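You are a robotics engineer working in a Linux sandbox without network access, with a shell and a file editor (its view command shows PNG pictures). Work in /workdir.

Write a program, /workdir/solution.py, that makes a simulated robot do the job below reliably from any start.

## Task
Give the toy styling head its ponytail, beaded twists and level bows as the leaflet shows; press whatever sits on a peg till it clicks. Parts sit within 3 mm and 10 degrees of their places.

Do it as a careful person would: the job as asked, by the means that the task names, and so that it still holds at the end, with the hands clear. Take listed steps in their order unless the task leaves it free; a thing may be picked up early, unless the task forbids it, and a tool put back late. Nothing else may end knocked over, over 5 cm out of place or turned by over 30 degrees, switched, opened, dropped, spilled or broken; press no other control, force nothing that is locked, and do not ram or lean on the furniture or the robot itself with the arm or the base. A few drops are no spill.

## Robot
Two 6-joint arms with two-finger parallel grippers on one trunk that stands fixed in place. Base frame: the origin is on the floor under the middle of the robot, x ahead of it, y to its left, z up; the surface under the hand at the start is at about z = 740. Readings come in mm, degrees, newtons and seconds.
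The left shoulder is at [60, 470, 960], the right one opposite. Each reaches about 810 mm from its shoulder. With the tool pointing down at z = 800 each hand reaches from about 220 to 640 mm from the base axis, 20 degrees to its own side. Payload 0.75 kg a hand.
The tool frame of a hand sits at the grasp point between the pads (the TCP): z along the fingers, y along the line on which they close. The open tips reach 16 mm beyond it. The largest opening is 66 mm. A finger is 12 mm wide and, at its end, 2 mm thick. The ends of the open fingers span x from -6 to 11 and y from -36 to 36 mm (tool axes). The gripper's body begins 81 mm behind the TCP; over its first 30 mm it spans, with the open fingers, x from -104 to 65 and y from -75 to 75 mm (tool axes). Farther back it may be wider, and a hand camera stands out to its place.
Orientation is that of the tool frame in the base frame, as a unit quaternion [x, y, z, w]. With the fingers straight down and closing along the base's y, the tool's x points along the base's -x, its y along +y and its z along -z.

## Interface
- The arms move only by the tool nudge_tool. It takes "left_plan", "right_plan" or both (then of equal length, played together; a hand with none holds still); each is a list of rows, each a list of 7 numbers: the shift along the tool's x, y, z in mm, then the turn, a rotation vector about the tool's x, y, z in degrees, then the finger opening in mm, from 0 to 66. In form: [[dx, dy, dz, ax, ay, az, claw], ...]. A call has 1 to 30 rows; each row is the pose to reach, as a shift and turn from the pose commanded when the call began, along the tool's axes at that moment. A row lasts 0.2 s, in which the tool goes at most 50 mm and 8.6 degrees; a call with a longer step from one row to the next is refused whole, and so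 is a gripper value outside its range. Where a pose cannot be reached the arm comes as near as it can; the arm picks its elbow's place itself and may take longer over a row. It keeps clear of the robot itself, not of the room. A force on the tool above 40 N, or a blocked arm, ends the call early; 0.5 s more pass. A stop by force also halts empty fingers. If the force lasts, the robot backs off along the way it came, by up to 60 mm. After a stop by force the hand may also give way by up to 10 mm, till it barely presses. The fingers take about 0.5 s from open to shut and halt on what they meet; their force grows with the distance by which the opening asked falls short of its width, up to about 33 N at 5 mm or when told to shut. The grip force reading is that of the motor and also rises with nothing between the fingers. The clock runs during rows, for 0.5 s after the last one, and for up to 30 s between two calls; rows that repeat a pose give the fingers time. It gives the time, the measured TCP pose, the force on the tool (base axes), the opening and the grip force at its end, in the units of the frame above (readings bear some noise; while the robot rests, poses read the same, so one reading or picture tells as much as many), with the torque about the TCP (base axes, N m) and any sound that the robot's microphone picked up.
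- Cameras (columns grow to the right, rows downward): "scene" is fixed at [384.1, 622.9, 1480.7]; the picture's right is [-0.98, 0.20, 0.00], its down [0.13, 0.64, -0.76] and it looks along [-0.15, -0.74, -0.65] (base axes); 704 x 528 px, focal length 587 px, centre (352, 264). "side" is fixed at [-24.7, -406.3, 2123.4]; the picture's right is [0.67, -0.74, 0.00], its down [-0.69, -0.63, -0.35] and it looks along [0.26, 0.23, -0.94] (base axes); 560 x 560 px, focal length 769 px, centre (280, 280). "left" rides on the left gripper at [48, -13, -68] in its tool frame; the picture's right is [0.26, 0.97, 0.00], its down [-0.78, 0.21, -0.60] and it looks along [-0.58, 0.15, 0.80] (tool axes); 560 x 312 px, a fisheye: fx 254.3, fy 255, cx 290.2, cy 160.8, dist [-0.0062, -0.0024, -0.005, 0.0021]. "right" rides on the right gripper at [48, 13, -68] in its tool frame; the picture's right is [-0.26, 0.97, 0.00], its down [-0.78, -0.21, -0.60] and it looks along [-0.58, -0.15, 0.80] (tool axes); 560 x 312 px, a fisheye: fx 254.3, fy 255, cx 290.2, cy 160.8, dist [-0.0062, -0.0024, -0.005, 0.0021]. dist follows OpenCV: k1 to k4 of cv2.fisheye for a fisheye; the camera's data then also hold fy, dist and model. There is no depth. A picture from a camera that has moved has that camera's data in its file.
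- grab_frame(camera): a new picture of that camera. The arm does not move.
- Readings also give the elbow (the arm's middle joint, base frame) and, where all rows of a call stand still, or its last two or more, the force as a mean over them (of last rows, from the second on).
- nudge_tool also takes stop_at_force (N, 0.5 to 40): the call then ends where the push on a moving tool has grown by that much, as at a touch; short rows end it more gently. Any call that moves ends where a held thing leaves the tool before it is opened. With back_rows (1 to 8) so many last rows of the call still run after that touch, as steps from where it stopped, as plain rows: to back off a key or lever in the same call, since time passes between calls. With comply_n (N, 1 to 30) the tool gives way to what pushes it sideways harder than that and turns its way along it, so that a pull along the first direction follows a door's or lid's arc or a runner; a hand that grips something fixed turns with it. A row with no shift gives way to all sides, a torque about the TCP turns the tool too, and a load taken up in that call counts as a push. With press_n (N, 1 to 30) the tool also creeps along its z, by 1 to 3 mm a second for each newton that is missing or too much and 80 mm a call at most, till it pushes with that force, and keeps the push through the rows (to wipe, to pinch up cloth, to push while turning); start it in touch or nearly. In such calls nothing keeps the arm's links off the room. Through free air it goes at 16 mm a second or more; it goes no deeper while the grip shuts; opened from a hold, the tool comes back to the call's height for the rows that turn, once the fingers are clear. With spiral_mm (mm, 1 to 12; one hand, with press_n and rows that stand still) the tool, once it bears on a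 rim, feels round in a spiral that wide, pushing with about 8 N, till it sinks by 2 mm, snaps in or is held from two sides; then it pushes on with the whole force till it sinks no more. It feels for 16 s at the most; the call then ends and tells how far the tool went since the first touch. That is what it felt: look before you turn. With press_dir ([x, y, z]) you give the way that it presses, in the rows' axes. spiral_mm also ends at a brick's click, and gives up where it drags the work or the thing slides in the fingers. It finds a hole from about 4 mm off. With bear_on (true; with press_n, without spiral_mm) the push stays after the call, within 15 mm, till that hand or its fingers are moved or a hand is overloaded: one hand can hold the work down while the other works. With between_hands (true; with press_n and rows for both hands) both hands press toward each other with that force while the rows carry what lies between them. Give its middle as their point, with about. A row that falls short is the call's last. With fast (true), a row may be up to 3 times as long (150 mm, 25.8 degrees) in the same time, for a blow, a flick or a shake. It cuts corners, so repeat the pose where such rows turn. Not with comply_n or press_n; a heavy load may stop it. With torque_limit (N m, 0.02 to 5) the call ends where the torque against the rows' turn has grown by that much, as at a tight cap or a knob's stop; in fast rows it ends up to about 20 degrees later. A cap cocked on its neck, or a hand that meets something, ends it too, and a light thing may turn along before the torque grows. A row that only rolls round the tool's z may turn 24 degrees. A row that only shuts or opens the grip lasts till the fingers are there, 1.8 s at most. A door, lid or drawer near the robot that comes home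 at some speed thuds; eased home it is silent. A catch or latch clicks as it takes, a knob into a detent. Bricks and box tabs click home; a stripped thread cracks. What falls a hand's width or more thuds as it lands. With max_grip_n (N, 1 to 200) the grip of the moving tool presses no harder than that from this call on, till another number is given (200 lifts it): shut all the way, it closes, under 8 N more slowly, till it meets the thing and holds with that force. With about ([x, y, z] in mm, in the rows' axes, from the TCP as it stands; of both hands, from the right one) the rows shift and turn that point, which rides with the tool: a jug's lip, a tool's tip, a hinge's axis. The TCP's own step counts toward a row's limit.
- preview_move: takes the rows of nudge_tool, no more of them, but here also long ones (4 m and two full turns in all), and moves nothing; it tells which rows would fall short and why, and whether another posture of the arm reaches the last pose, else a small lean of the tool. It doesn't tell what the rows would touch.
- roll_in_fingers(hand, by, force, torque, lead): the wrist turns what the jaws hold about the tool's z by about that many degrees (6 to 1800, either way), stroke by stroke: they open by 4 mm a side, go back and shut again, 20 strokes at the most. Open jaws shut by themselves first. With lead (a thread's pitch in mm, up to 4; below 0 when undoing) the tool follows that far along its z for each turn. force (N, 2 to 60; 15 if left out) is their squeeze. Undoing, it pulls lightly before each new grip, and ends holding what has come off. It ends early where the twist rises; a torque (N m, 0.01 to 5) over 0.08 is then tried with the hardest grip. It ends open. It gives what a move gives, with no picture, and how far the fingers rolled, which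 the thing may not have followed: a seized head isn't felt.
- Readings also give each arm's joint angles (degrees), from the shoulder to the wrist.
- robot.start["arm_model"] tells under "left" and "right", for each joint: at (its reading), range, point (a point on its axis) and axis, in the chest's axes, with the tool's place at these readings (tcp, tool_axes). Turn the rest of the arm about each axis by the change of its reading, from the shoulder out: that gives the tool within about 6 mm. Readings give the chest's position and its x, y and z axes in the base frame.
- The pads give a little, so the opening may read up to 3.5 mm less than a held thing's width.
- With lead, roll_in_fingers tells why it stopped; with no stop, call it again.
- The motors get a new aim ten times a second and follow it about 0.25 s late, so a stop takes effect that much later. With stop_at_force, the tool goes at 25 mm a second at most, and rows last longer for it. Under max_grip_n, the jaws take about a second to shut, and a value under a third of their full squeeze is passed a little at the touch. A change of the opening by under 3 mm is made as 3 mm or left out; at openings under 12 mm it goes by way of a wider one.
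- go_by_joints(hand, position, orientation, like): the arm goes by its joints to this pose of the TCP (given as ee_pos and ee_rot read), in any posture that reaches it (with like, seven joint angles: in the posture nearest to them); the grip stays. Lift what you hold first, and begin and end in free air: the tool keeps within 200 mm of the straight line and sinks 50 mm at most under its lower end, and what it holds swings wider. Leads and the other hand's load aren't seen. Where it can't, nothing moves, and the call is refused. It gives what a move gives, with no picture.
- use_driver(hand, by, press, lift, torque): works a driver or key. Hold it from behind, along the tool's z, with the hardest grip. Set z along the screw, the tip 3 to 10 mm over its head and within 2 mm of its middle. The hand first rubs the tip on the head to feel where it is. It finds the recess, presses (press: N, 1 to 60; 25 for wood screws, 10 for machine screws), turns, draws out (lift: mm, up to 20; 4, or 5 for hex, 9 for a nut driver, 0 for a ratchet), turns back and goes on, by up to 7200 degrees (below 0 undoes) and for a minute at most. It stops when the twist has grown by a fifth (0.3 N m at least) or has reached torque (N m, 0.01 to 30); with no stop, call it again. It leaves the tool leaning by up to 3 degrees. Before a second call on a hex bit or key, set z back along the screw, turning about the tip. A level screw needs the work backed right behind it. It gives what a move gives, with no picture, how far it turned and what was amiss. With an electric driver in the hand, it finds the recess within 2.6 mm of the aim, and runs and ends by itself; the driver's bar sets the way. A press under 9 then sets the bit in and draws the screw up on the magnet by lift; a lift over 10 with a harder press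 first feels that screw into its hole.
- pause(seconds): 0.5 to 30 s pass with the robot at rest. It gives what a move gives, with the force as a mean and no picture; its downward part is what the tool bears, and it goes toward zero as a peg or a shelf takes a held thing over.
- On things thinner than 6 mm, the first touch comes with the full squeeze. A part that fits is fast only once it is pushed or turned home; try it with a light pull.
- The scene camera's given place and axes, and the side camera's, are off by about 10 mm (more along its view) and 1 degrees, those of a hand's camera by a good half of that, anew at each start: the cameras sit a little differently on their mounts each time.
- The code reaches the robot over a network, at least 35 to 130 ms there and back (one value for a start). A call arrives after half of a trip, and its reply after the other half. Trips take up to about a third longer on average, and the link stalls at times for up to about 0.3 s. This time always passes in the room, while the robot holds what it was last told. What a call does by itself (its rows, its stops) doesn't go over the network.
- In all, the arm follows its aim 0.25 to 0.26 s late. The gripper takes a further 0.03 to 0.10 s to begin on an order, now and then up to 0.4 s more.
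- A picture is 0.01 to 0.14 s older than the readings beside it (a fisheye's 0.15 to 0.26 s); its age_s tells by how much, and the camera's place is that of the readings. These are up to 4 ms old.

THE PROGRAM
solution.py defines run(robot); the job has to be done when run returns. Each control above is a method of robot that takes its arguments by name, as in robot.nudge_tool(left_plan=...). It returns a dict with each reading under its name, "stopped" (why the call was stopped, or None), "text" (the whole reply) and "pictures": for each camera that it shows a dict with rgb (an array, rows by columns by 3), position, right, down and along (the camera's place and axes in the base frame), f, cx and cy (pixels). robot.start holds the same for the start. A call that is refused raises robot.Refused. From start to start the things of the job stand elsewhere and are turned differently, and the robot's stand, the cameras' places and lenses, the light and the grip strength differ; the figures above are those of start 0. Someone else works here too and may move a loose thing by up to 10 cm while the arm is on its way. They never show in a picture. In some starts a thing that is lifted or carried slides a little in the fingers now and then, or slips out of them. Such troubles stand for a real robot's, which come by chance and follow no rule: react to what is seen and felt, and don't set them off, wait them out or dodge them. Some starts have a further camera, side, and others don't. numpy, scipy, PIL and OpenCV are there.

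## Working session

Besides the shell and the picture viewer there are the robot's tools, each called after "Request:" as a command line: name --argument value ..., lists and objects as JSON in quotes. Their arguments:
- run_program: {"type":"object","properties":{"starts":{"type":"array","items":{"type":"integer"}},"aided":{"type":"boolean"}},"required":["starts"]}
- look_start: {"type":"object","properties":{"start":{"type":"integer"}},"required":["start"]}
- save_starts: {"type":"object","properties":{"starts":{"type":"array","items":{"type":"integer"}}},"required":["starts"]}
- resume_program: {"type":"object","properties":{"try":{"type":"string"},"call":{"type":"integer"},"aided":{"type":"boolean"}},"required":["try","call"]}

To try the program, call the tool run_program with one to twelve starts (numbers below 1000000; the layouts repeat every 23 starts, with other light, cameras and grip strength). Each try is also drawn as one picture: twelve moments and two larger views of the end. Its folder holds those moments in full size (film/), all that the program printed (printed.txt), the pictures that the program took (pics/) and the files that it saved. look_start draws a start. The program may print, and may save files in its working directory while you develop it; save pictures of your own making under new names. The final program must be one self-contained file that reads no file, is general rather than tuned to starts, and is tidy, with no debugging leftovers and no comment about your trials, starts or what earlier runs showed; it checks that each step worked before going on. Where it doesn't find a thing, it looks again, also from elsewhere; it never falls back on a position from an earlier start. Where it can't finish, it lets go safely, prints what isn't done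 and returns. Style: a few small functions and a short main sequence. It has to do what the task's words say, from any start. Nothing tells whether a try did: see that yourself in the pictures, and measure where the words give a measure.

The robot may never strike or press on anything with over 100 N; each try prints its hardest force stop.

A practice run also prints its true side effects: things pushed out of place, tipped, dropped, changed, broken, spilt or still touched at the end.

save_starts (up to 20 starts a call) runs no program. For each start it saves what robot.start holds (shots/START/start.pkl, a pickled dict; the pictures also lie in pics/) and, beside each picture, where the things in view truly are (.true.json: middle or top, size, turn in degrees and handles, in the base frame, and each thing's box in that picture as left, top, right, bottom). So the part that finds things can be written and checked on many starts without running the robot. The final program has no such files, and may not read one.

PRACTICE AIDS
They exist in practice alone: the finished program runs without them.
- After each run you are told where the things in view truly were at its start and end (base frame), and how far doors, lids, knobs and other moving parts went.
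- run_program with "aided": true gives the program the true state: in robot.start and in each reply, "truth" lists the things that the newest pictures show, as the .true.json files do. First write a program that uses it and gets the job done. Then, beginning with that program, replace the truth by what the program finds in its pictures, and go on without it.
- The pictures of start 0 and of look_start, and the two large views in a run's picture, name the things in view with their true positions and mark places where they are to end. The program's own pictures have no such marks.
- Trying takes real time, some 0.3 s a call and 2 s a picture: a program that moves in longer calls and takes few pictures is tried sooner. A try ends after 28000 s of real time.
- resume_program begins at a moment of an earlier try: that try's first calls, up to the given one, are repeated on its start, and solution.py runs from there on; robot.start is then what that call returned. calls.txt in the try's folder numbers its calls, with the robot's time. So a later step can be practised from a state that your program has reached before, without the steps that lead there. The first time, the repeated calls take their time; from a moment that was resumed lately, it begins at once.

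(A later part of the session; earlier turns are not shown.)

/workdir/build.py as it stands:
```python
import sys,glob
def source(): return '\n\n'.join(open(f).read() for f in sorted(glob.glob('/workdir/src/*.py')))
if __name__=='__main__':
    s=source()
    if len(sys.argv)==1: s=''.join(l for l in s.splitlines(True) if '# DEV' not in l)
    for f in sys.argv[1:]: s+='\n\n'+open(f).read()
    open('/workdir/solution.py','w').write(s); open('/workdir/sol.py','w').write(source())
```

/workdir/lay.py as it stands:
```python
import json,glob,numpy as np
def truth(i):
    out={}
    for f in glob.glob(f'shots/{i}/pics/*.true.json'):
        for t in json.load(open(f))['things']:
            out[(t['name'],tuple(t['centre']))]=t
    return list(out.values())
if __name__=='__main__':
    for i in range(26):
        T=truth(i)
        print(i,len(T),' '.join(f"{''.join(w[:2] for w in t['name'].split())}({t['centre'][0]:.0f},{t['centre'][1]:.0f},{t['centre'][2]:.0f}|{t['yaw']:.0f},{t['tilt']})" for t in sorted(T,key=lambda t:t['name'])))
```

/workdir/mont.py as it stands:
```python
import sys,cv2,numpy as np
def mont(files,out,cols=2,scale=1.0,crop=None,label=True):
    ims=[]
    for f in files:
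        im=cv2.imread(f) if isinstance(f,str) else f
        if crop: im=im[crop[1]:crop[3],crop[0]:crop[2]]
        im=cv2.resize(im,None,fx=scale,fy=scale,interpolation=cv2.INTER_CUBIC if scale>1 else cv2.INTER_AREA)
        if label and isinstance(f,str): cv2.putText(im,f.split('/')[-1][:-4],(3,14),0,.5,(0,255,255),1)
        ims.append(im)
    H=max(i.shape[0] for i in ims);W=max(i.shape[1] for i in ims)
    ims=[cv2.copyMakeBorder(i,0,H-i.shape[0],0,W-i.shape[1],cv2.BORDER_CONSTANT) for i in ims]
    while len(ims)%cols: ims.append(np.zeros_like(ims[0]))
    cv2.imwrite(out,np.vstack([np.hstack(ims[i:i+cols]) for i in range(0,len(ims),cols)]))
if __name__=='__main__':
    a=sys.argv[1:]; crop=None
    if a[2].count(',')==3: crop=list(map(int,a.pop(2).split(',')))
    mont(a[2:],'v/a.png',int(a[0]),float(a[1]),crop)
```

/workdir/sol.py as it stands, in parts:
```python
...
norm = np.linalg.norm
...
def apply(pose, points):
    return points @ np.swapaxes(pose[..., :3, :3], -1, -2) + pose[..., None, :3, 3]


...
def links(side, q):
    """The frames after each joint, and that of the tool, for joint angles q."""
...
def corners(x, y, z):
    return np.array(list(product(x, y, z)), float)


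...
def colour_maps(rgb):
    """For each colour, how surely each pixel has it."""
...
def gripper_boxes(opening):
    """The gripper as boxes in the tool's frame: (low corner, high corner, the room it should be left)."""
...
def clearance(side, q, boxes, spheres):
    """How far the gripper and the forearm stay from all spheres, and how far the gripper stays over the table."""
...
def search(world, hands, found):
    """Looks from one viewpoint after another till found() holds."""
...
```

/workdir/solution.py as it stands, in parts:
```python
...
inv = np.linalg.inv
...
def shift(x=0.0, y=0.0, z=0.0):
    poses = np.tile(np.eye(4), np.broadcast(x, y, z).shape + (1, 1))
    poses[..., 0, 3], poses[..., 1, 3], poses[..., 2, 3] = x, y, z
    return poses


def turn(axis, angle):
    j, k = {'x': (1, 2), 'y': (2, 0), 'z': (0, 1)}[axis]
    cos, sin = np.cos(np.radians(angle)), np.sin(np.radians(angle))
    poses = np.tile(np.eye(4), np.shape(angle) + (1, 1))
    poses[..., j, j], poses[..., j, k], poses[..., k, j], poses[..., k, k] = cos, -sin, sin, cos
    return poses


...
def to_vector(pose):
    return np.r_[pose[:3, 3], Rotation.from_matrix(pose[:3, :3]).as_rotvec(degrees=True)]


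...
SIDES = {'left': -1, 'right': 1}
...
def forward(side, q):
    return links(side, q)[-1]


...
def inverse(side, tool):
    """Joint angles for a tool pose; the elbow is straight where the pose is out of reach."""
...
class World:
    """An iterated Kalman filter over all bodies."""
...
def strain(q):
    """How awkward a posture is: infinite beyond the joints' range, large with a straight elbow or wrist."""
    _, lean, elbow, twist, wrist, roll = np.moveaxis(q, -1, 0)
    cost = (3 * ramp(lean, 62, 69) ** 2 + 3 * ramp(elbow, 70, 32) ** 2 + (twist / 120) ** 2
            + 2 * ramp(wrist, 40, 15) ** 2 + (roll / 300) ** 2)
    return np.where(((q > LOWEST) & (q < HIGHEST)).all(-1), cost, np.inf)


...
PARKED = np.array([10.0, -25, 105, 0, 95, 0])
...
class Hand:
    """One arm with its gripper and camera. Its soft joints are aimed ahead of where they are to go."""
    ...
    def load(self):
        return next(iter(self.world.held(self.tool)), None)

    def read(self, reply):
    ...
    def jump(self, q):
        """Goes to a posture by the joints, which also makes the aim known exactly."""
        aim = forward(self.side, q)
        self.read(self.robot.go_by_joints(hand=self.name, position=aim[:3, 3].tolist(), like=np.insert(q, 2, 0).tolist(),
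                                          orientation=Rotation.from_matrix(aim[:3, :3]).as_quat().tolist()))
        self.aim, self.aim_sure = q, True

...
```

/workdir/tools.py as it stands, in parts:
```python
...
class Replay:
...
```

View /workdir/v/a.png

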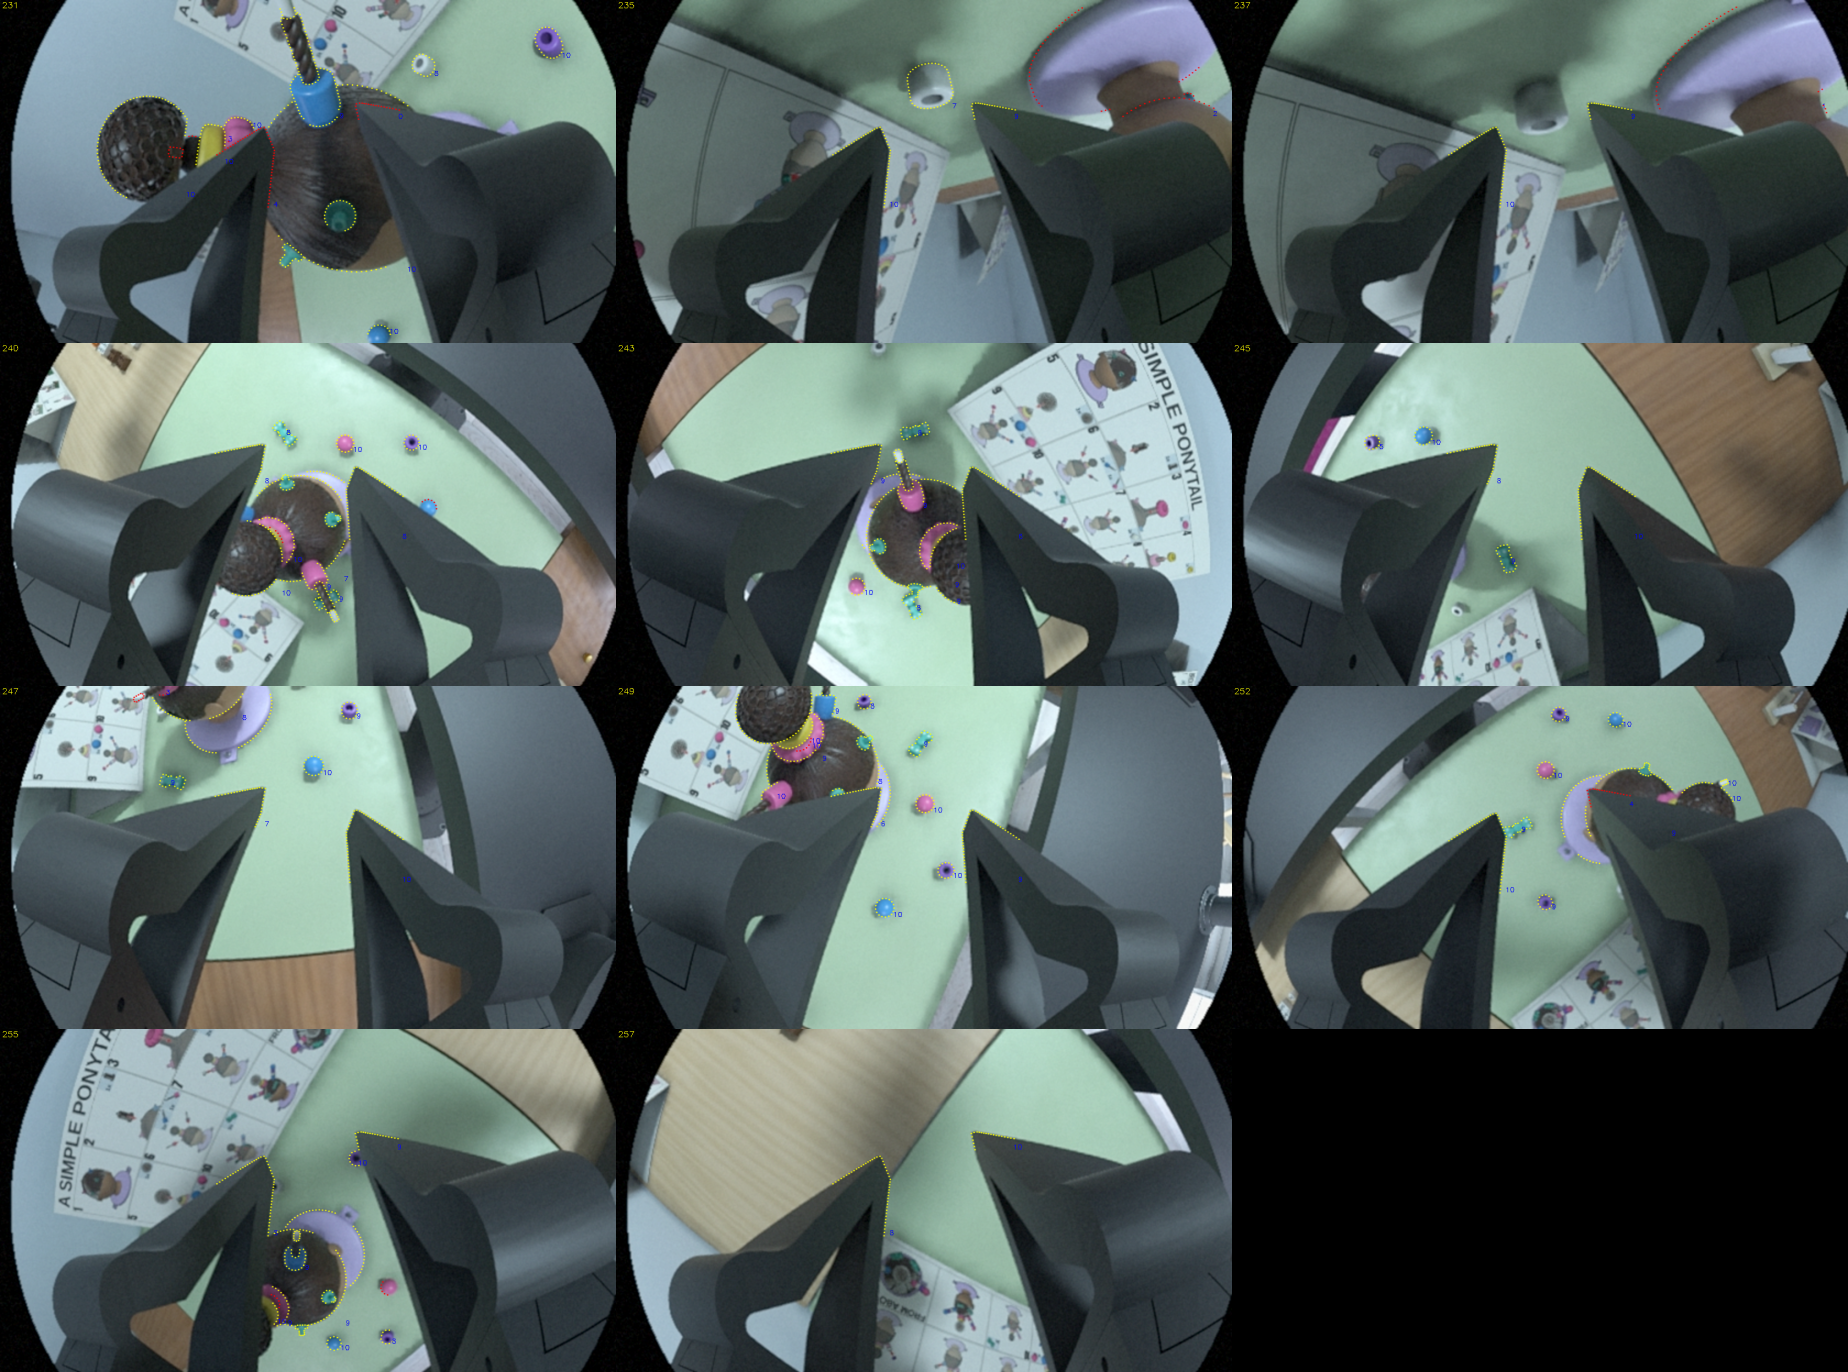

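```bash
cd /workdir
python3 - <<'E'
import pickle,numpy as np
L=pickle.load(open('runs/015_start0/log.pkl','rb'))
for i in (264,265,266): print(i,L[i][0],L[i][2].get('stopped'),L[i][2].get('text','')[:700],'\n')
print(list(L[265][2].keys()))
E
grep -l preview runs/*/calls.txt | head -3
cat > x_prev.py <<'E'
def run(robot):
    w=World(); H={n:Hand(robot,w,n) for n in SIDES}; rng=np.random.default_rng(0); out=[]
    for h in H.values(): h.jump(PARKED)
    for name,h in H.items():
        h.jump(np.array([35.,15,85,0,80,0])); start=inv(forward(h.side,h.aim))
        k=0
        while k<(260 if name=='right' else 60):
            down=rng.random()<.35; lean=rng.uniform(0,58) if rng.random()<.7 else rng.uniform(50,100)
            R=turn('z',rng.uniform(0,360))@turn('y',180-lean)@turn('z',rng.uniform(0,360))
            y=-h.side*rng.uniform(-100,430); z=rng.uniform(756,775) if lean<58 and rng.random()<.8 else rng.uniform(850,960)
            if down: x=rng.uniform(200,330); a,b=shift(x,y,900)@R,shift(x,y,756)@R
            else: a,b=shift(420,y,z)@R,shift(170,y,z)@R
            T=np.array([shift(*(a[:3,3]+(b[:3,3]-a[:3,3])*t))@R for t in np.linspace(0,1,26)])
            q=inverse(h.side,T); ok=np.isfinite(strain(q))
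            if not ok[:14].all(): continue
            T=T[:ok.argmin() if not ok.all() else None]
            pre=forward(h.side,np.linspace(h.aim,q[0],6)[1:-1]); rows=[list(map(float,to_vector(start@t)))+[40.] for t in [*pre,*T]]
            try: rep=robot.preview_move(**{name+'_plan':rows})
            except robot.Refused as e: print(e); k+=1; continue
            out.append((name,T,rep.get('text'))); k+=1
        h.jump(PARKED)
    _pk.dump(out,open('prev.pkl','wb'))
E
python3 - <<'E'
import build
open('/workdir/solution.py','w').write(build.source()+'\nimport pickle as _pk\n'+open('/workdir/x_prev.py').read())
E
```

```text
264 grab_frame None taken 

265 nudge_tool None t: 409.5
left_ee_pos: [252.8, 61.6, 781.7]
left_ee_rot: [0.774, 0.584, 0.207, -0.127]
left_contact_force: [-0.5, 1.1, 2.9]
left_ft_torque: [-0.07, 0.11, 0.02]
left_finger_gap: 32.0
left_grip_force: 0.0
left_joint angles: [72.3, 48.6, 0.0, 72.7, -17.5, 81.7, -27.6]
left_elbow: [140.0, 218.2, 1114.1]
left hand out of reach, approached as far as the arm can: row 3 (row 3: the arm would meet the robot's body; short by 12.0 mm and 0.0 degrees)
right_ee_pos: [296.7, -429.2, 1110.0]
right_ee_rot: [-0.086, 0.995, 0.002, 0.043]
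right_contact_force: [7.5, 0.9, 3.5]
right_ft_torque: [0.13, -0.23, 0.05]
right_finger_gap: 32.2
right_grip_force: 0.0
right_joint angles: [10.0, -25.0, 0.0, 105.0, -0.2, 95.0 

266 nudge_tool None t: 410.4
left_ee_pos: [252.9, 63.4, 778.8]
left_ee_rot: [0.775, 0.582, 0.209, -0.132]
left_contact_force: [-2.7, 9.3, 2.6]
left_ft_torque: [-0.26, -0.04, -0.07]
left_finger_gap: 32.0
left_grip_force: 0.0
left_joint angles: [72.2, 49.0, 0.0, 72.7, -17.5, 81.8, -27.8]
left_elbow: [140.8, 217.1, 1111.9]
right_ee_pos: [296.7, -429.2, 1110.0]
right_ee_rot: [-0.086, 0.995, 0.002, 0.043]
right_contact_force: [7.7, 1.1, 5.2]
right_ft_torque: [0.11, -0.23, 0.04]
right_finger_gap: 32.2
right_grip_force: 0.0
right_joint angles: [10.0, -25.0, 0.0, 105.0, -0.2, 95.0, 0.0]
right_elbow: [-11.9, -483.0, 1256.7]
left joints allow a turn about the tool's z of: [0.0, 0.0]
chest position: [-0.0, -0.1, 960.1]
ch 

['stopped', 'text', 't', 'left_ee_pos', 'left_ee_rot', 'left_contact_force', 'left_ft_torque', 'left_finger_gap', 'left_grip_force', 'left_joint angles', 'left_elbow', 'left hand out of reach, approached as far as the arm can', 'right_ee_pos', 'right_ee_rot', 'right_contact_force', 'right_ft_torque', 'right_finger_gap', 'right_grip_force', 'right_joint angles', 'right_elbow', "left joints allow a turn about the tool's z of", 'chest position', 'chest axes', 'pictures']
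runs/004_start0/calls.txt
```

Request:
resume_program --try "015_start0" --call 2

```text
start 0: the program ran to its end; ended at 30 s after 326 calls; force stops 0; side effects: none; picture: runs/016_start0/film.png
truly, at the start (base frame, mm): pink toy scrunchie middle [296.0, -195.0, 747.0], turned -14.0 degrees; yellow ponytail ring middle [496.0, 11.0, 746.0], turned 81.0 degrees; white hair bead middle [263.0, -292.0, 748.0], turned 105.0 degrees; purple hair bead middle [262.0, 87.0, 748.0], turned -123.0 degrees; white hair bead middle [310.0, 126.0, 748.0], turned 135.0 degrees; purple hair bead middle [237.0, -44.0, 748.0], turned 88.0 degrees; ponytail stem middle [479.0, -156.0, 751.0], turned -60.0 degrees; curly hair puff middle [384.0, -245.0, 763.0], turned -83.0 degrees; pink banded hair twist middle [365.0, 158.0, 750.0], turned -110.0 degrees; pink ball bobble middle [435.0, 192.0, 751.0], turned 39.0 degrees; blue banded hair twist middle [430.0, -347.0, 750.0], turned -166.0 degrees; blue ball bobble middle [348.0, -4.0, 751.0], turned 139.0 degrees; green toy bow middle [523.0, 153.0, 748.0], turned -62.0 degrees; green toy bow middle [356.0, -359.0, 748.0], turned 78.0 degrees
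truly, at the end (base frame, mm): pink toy scrunchie middle [296.0, -195.0, 747.0], turned -14.0 degrees; yellow ponytail ring middle [496.0, 11.0, 746.0], turned 81.0 degrees; white hair bead middle [263.0, -292.0, 748.0], turned 105.0 degrees; purple hair bead middle [262.0, 87.0, 748.0], turned -123.0 degrees; white hair bead middle [310.0, 126.0, 748.0], turned 135.0 degrees; purple hair bead middle [237.0, -44.0, 748.0], turned 88.0 degrees; ponytail stem middle [479.0, -156.0, 751.0], turned -60.0 degrees; curly hair puff middle [384.0, -245.0, 763.0], turned -83.0 degrees; pink banded hair twist middle [365.0, 158.0, 750.0], turned -110.0 degrees; pink ball bobble middle [435.0, 192.0, 751.0], turned 39.0 degrees; blue banded hair twist middle [430.0, -347.0, 750.0], turned -166.0 degrees; blue ball bobble middle [348.0, -4.0, 751.0], turned 139.0 degrees; green toy bow middle [523.0, 153.0, 748.0], turned -62.0 degrees; green toy bow middle [356.0, -359.0, 748.0], turned 78.0 degrees; floral chest drawer middle [348.0, 497.0, 780.0], turned -87.0 degrees; grooved mirror post middle [453.0, 472.0, 790.0], turned 90.0 degrees
```

```bash
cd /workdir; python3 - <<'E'
import pickle,collections,re
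O=pickle.load(open('runs/016_start0/prev.pkl','rb')); print(len(O))
for o in O[:6]: print(len(o[1]),o[2][:500],'\n')
print(collections.Counter(re.sub(r'[\d.]+','N',m) for o in O for m in re.findall(r'row \d+: ([^;]*);',o[2])))
E
```

```text
320
22 left hand would fall short: row 23, 24, 25, 26 (row 23: the arm would meet the robot's body; short by 5.0 mm and 0.0 degrees; no clear posture reaches the last pose from here) 

26 every row is in reach 

26 left hand would fall short: row 21, 22, 23, 24, 25, 26, 27, 28, 29, 30 (row 21: the arm would meet the robot's body; short by 9.0 mm and 0.0 degrees; no clear posture reaches the last pose from here) 

26 every row is in reach 

26 every row is in reach 

22 left hand would fall short: row 5, 6, 7, 8, 9, 10, 11, 12, 13, 14, 15, 16, 17, 18, 19, 20, 21, 22, 23, 24, 25, 26 (row 5: joint 6 at its end (1 is at the shoulder); short by 13.0 mm and 63.0 degrees; no clear posture reaches the last pose from here) 

Counter({"the arm would meet the robot's body": 174, 'joint N at its end (N is at the shoulder)': 29, "the arm can't take that pose from this posture": 3, 'the arm is stretched': 1})
```

```bash
cd /workdir && cat > t12.py <<'E'
from tools import *
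import re
O=pickle.load(open('runs/016_start0/prev.pkl','rb')); B=[]; FREE=[]
for name,T,text in O:
    s=SIDES[name]; m=re.search(r"row (\d+): the arm would meet the robot's body; short by ([\d.]+) mm and ([\d.]+)",text)
    if m:
        i=int(m[1])-5
        if i<1: continue
        d=T[i-1][:3,3]-T[i][:3,3]; P=T[i].copy(); P[:3,3]+=d*min(float(m[2])/norm(d),1.3); B.append((s,P,abs(d[2])>1,float(m[2]),float(m[3])))
    elif 'every row' in text: FREE.append((s,T[-1]))
def boxpts(lo,hi,n=7): return corners(*[np.linspace(a,b,n) for a,b in zip(lo,hi)])
def dist(p,X0=150,Z0=833):
    dx,dz=p[...,0]-X0,p[...,2]-Z0
    return np.where((dx>0)|(dz>0),np.hypot(np.maximum(dx,0),np.maximum(dz,0)),np.maximum(dx,dz))
if __name__=='__main__':
    print(len(B),len(FREE)); G=gripper_boxes(40)[:4]; rows=[]
    for s,P,down,sh,an in B:
        F=links(s,inverse(s,P)); d=[dist(apply(P,boxpts(lo,hi))).min() for lo,hi,_ in G]+[dist(apply(F[2],np.c_[np.zeros((20,2)),np.linspace(0,300,20)])).min(),dist(P[:3,3])]
        rows.append(d+[down,s,sh,an,*P[:3,3]])
    rows=np.array(rows); k=rows[:,:5].argmin(1)
    for j in range(5): print(j,(k==j).sum(),np.sort(rows[k==j,j]).round())
    print(rows[::8].round())
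E
python3 t12.py
```

```text
173 113
0 83 [ -4.   7.   7.   8.  11.  13.  14.  14.  14.  14.  14.  14.  16.  16.  16.  16.  17.  17.  18.  18.  19.  19.  20.  20.  21.  21.  22.  22.  22.  22.  23.  24.  24.  24.  24.  24.  24.  24.  24.
  24.  24.  25.  25.  25.  25.  25.  25.  26.  26.  26.  26.  26.  26.  26.  27.  27.  27.  28.  28.  29.  30.  31.  31.  32.  32.  32.  32.  33.  34.  36.  39.  46.  47.  48.  61.  65.  68.  70.
  75.  83.  99. 105. 119.]
1 40 [-8. -2.  3.  4.  4.  5.  6.  9. 10. 10. 11. 13. 13. 14. 14. 14. 15. 15. 15. 15. 15. 16. 17. 18. 18. 19. 22. 23. 23. 23. 23. 23. 24. 24. 24. 26. 27. 32. 56. 57.]
2 31 [ 1.  3.  5.  6.  8.  8.  9. 11. 15. 16. 16. 16. 17. 18. 19. 20. 21. 22. 22. 22. 22. 22. 23. 23. 24. 27. 28. 32. 32. 34. 36.]
3 19 [-23. -21. -20. -12. -10.  -8.  -4.  -3.  -2.  -2.  -1.   1.   1.   3.   5.   9.  10.  20.  24.]
4 0 []
[[  13.   68.   48.   78.  162.   95.    0.   -1.    5.    0.  245.  384.  770.]
 [  75.   56.  109.  127.  205.   54.    0.   -1.    4.    0.  204.  328.  775.]
 [  23.   37.   51.   -2.   69.  148.    0.   -1.    8.    0.  298.    5.  771.]
 [  17.   38.   84.   79.  164.   90.    0.   -1.   10.    0.  240.   -3.  763.]
 [  79.   57.  106.  124.  204.   52.    1.   -1.    7.    0.  202.  214.  832.]
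 [  27.   30.   88.   74.  156.   76.    0.    1.    6.    0.  226. -345.  771.]
 [  21.    4.   88.   69.  152.   92.    0.    1.   12.    0.  242. -348.  774.]
 [  22.   78.   64.   62.  149.   87.    0.    1.    7.    0.  237.  -26.  773.]
 [  27.   56.    8.   74.  156.   73.    0.    1.   13.    0.  223. -330.  760.]
 [  24.   79.   62.   82.  159.  100.    0.    1.   10.    0.  250. -116.  757.]
 [  25.   49.    8.   49.  133.  100.    0.    1.   10.    0.  250. -232.  763.]
 [  91.   24.  152.   80.  160.  166.    1.    1.    4.    0.  316.  -81.  760.]
 [  82.   10.  136.   41.  109.  189.    0.    1.    9.    0.  339. -134.  773.]
 [  23.   51.   54.   20.  102.  148.    0.    1.    8.    0.  298. -228.  772.]
 [  73.   11.  131.   43.  115.  181.    0.    1.   11.    0.  331. -193.  762.]
 [  21.   28.   31.   -1.   79.  143.    0.    1.   13.    0.  293. -162.  762.]
 [  54.   23.  111.   48.  117.  106.    0.    1.    8.    0.  248. -216.  873.]
 [  16.   53.   79.   88.  169.   91.    0.    1.   11.    0.  241. -267.  771.]
 [  31.   45.    5.   75.  148.   57.    0.    1.    7.    0.  207.  -29.  771.]
 [  61.   74.   87.  127.  208.   69.    1.    1.    4.    0.  218.  -90.  841.]
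 [  25.   79.   68.   80.  165.  102.    0.    1.   12.    0.  252. -282.  761.]
 [  47.   94.   73.  106.  196.   73.    0.    1.   10.    0.  220. -337.  855.]]
```

```bash
cd /workdir && cat > t13.py <<'E'
from t12 import *
from scipy.optimize import least_squares
P=np.array([b[1]@np.diag([1,b[0],1,1]) for b in B]); W=np.array([links(b[0],inverse(b[0],b[1]))[2] for b in B])
PF=np.array([p@np.diag([1,s,1,1]) for s,p in FREE])
def model(x,P): 
    S=x[2:].reshape(-1,4); return dist(apply(P,S[:,:3]),x[0],x[1])-S[:,3]
S0=np.array([[0,55,-85,45],[0,-55,-85,45],[-90,0,-118,40],[-40,0,-118,40],[48,13,-80,40],[0,0,-150,45],[0,0,-200,50],[0,35,-40,35],[0,-35,-40,35],[0,25,0,20],[0,-25,0,20.]])
best=None; rng=np.random.default_rng(0)
for k in range(12):
    x0=np.r_[150,833,S0.ravel()]; xs=x0+rng.normal(0,6 if k else 0,len(x0))
    f=lambda x: np.r_[model(x,P).min(1),np.minimum(model(x,PF).min(1),0),(x-x0)/15]
    r=least_squares(f,xs,loss='soft_l1',f_scale=2)
    if best is None or r.cost<best.cost: best=r
x=best.x; print(x[:2]); m=model(x,P); print(np.c_[x[2:].reshape(-1,4),np.bincount(m.argmin(1),minlength=len(S0))].round()); e=m.min(1); print(np.sort(e).round())
for i in np.argsort(-abs(e))[:8]: print(e[i].round(),m[i].argmin(),B[i][2:],P[i][:3,3].round(),inverse(B[i][0],B[i][1]).round())
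E
python3 t13.py
```

```text
[169.36 828.76]
[[  -0.   50.  -86.   39.   24.]
 [  -1.  -55.  -86.   34.   16.]
 [ -93.   -0. -113.   34.   30.]
 [ -46.   -7. -117.   41.    0.]
 [  57.   12.  -82.   17.   17.]
 [   3.    1. -152.   48.    8.]
 [  -1.  -16. -197.   47.    1.]
 [   1.   36.  -50.   40.   27.]
 [   0.  -38.  -48.   40.   30.]
 [   2.   34.   13.   16.   14.]
 [   1.  -33.    9.   17.    6.]]
[-7. -6. -6. -6. -5. -5. -5. -5. -5. -5. -5. -4. -4. -4. -4. -4. -4. -3. -3. -3. -3. -3. -3. -3. -3. -2. -2. -2. -2. -2. -2. -2. -2. -2. -2. -2. -1. -1. -1. -1. -1. -1. -1. -1. -1. -1. -1. -1. -1.
 -1. -1. -1. -1. -1. -1. -1. -1. -1. -0. -0. -0. -0. -0. -0. -0. -0. -0. -0. -0. -0. -0. -0. -0. -0. -0. -0. -0. -0. -0. -0. -0.  0.  0.  0.  0.  0.  0.  0.  0.  0.  0.  0.  0.  0.  0.  0.  0.  0.
  0.  0.  0.  0.  0.  0.  0.  0.  0.  0.  1.  1.  1.  1.  1.  1.  1.  1.  1.  1.  1.  1.  1.  1.  1.  1.  1.  1.  1.  1.  1.  1.  1.  1.  1.  1.  1.  1.  1.  1.  2.  2.  2.  2.  2.  2.  2.  2.  2.
  2.  2.  2.  2.  2.  2.  2.  2.  2.  3.  3.  3.  3.  3.  3.  4.  4.  4.  4.  4.  6.  7.  8. 17. 26. 28.]
28.0 9 (np.False_, 11.0, 0.0) [ 191. -393.  892.] [  14.  -38.  158.   15.   55. -147.]
26.0 9 (np.False_, 4.0, 0.0) [ 204. -415.  873.] [   9.   -9.  144.   10.   68. -113.]
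17.0 8 (np.False_, 6.0, 0.0) [ 176. -337.  900.] [ -8.  12. 149.  48.  86. -43.]
8.0 2 (np.False_, 11.0, 0.0) [ 261. -399.  757.] [  17.   11.  151.    7.   16. -154.]
-7.0 7 (np.False_, 12.0, 0.0) [ 232. -299.  769.] [ 33.  12. 146.  36.  25. -95.]
7.0 2 (np.False_, 9.0, 0.0) [ 249. -309.  928.] [-12.   7. 160.  85.  82.  33.]
-6.0 7 (np.False_, 7.0, 0.0) [227. -67. 756.] [ 61.  37.  99.  20.  47. -40.]
-6.0 7 (np.False_, 6.0, 0.0) [ 236. -187.  770.] [ 54.  20. 127.  14.  30. -45.]
```

```bash
cd /workdir && cat > t13.py <<'E'
from t12 import *
B=[b for b in B if abs(b[1][1,3])<380]
for x,z,r in ((110,793,42),(135,793,42),(140,800,42),(130,790,50),(135,785,50),(140,790,45),(145,795,42)):
    S=np.array([(x,y,zz,r) for y in range(-600,601,15) for zz in (z,z-35)]+[(x-40,y,z,r) for y in range(-600,601,15)],float)
    c=np.array([clearance(s,inverse(s,P)[None],gripper_boxes(40),S)[0][0] for s,P,*_ in B])
    print(x,z,r,np.percentile(c,[0,5,25,50,75,90,95,100]).round())
E
python3 t13.py; cat tplan.py tplan.sh
```

```text
110 793 42 [-28.  -4.  15.  24.  28.  30.  30.  30.]
135 793 42 [-41. -16.  -3.   2.   6.  14.  19.  30.]
140 800 42 [-45. -24. -10.  -5.  -1.   6.  11.  27.]
130 790 50 [-45. -19.  -5.  -1.   4.  12.  17.  30.]
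135 785 50 [-42. -17.  -8.  -3.   2.  11.  17.  30.]
140 790 45 [-41. -19.  -9.  -4.   1.   9.  15.  30.]
145 795 42 [-41. -22. -12.  -7.  -3.   5.  11.  29.]
from tools import *
for i in map(int,sys.argv[1:]):
    w=make(i); out=[]; t0=time.time()
    for step in STEPS:
        carrier=next(b for b in w.things if b.name==step.onto); s=step.part[:2]+step.part.split()[-1][:2]+':'; tot=0
        for k in range(3):
            plans=[(plan_carry(w,p,carrier,step),p) for p in w.parts if p.name==step.part and p.parent is None]
            (c,spot),part=min(plans,key=lambda x:x[0][0].cost); tot=max(tot,c.cost)
            tilt=round(np.degrees(np.arccos(-c.tool[2,2]))*np.sign(c.tool[2,0])); skew=round(np.degrees(np.arcsin(c.tool[2,1])))
            if c.cost==np.inf:
                a=min(v.cost for v in takes(part.shape,part.pose,obstacles(w,[part]),True).values()); b=min(seat_costs(w,part,carrier,step).values())
                w0=make(i); a0=min(v.cost for v in takes(part.shape,part.pose,obstacles(w0,w0.parts),True).values())
                s+=f'INF(early {a0:.1f} pick {a:.1f} seat {b:.1f} at {(part.pose[:2,3]-w.head.pose[:2,3]).round()} ax {part.pose[:2,2 if part.shape.lies else 1].round(1)})'; break
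            s+=f'{c.hand[0]}{tilt}'+(f's{skew}' if skew else '')+('' if c.hold.firm else 'R')+f'/{c.cost:.1f}'
            if spot is None: break
            part.pose=spot; s+='>>'
        part.parent,part.pose=carrier,step.seat
        if tot>4 or '>' in s: out.append(s)
    print(i,HEAD[i],' '.join(out),f'{time.time()-t0:.0f}s',flush=True)
(python3 tplan.py 0 1 2 3 4 5 6 7 8 9 10 11 > /tmp/p1.txt 2>&1 &  python3 tplan.py 12 13 14 15 16 17 18 19 20 21 22 > /tmp/p2.txt 2>&1; wait); cat /tmp/p1.txt /tmp/p2.txt
```

```bash
cd /workdir && grep -h -i "refused" runs/*/printed.txt runs/*/notes.txt | cut -c1-250 | sort | uniq -c | head -5; cat t5.py; cat > t14.py <<'E'
from tools import *
r=Replay('15:21'); ims=[]
for n,(x,y) in ((235,(285,78)),(237,(280,98)),(243,(238,4)),(245,(205,242)),(255,(250,145))):
    rgb=cv2.imread(r.files[n])[...,::-1].copy(); M=colour_maps(rgb); y=max(y,40); w=np.s_[y-40:y+40,x-40:x+40]
    print(n,np.percentile(rgb.max(2),80)); print(rgb[y-12:y+13:6,x-24:x+25:8].tolist() if n==237 else '')
    ims+=[cv2.resize(i,None,fx=3,fy=3,interpolation=0) for i in (rgb[w][...,::-1],(np.dstack([M['white'],M['mat'],M['dark']])[w]*255).astype(np.uint8))]
mont(ims,'v/a.png',6,1)
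E
python3 t14.py
```

```text
      1 # 313 REFUSED go_by_joints it found no way there; nothing moved
from tools import *
exec(open('x2.py').read()); _l=Hand.look
def look(s,**k):
    _l(s,**k); ims.append(overlay(s.world,s.camera,Picture(dict(r.log[r.n][2]['pictures'][s.name],rgb=r.rgb)),r.rgb,text=str(r.n)))
Hand.look=look; allims=[]
for n in sys.argv[1:]:
    r=Replay(n); ims=[]; w=run(r); pickle.dump([(b.name,b.pose,b.known) for b in w.things],open(f'v/w{r.no%23}.pkl','wb'))
    print(n,r.no,'head',to_vector(w.head.pose)[[0,1,5]].round(0),'leaf',to_vector(inv(w.head.pose)@w.leaflet.pose)[[0,1,5]].round(0),errors(w,r.no))
    print('   mount',[(to_vector(inv(camera_mount(b.parent.parent.side))@b.pose).round(1).tolist(),np.sqrt(np.diag(w.covariance)[b.slot][:3]).round(1).tolist()) for b in w.bodies if b.name=='camera']); allims+=[ims[4],ims[-1]]
mont([ims[i] for i in (0,1,2,5,6,7)],'v/a.png',2,.8); pickle.dump(ims,open('v/ims.pkl','wb'))

mont([i[200:,200:1000] for i in allims],'v/b.png',4,.5)
235 121.0

237 122.0
[[[30, 42, 37], [25, 31, 31], [35, 45, 44], [41, 53, 51], [41, 54, 49], [50, 65, 58], [104, 139, 118]], [[40, 52, 49], [32, 43, 40], [37, 48, 45], [40, 53, 50], [43, 55, 50], [53, 69, 62], [108, 142, 123]], [[51, 67, 62], [45, 55, 52], [40, 51, 48], [38, 49, 46], [45, 58, 54], [58, 75, 68], [95, 121, 109]], [[93, 119, 107], [53, 66, 64], [47, 59, 58], [43, 52, 52], [57, 71, 73], [69, 83, 88], [90, 109, 112]], [[105, 138, 120], [64, 79, 82], [71, 85, 90], [62, 75, 80], [46, 57, 62], [114, 133, 141], [123, 149, 149]]]
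243 206.0

245 167.0

255 158.0
```

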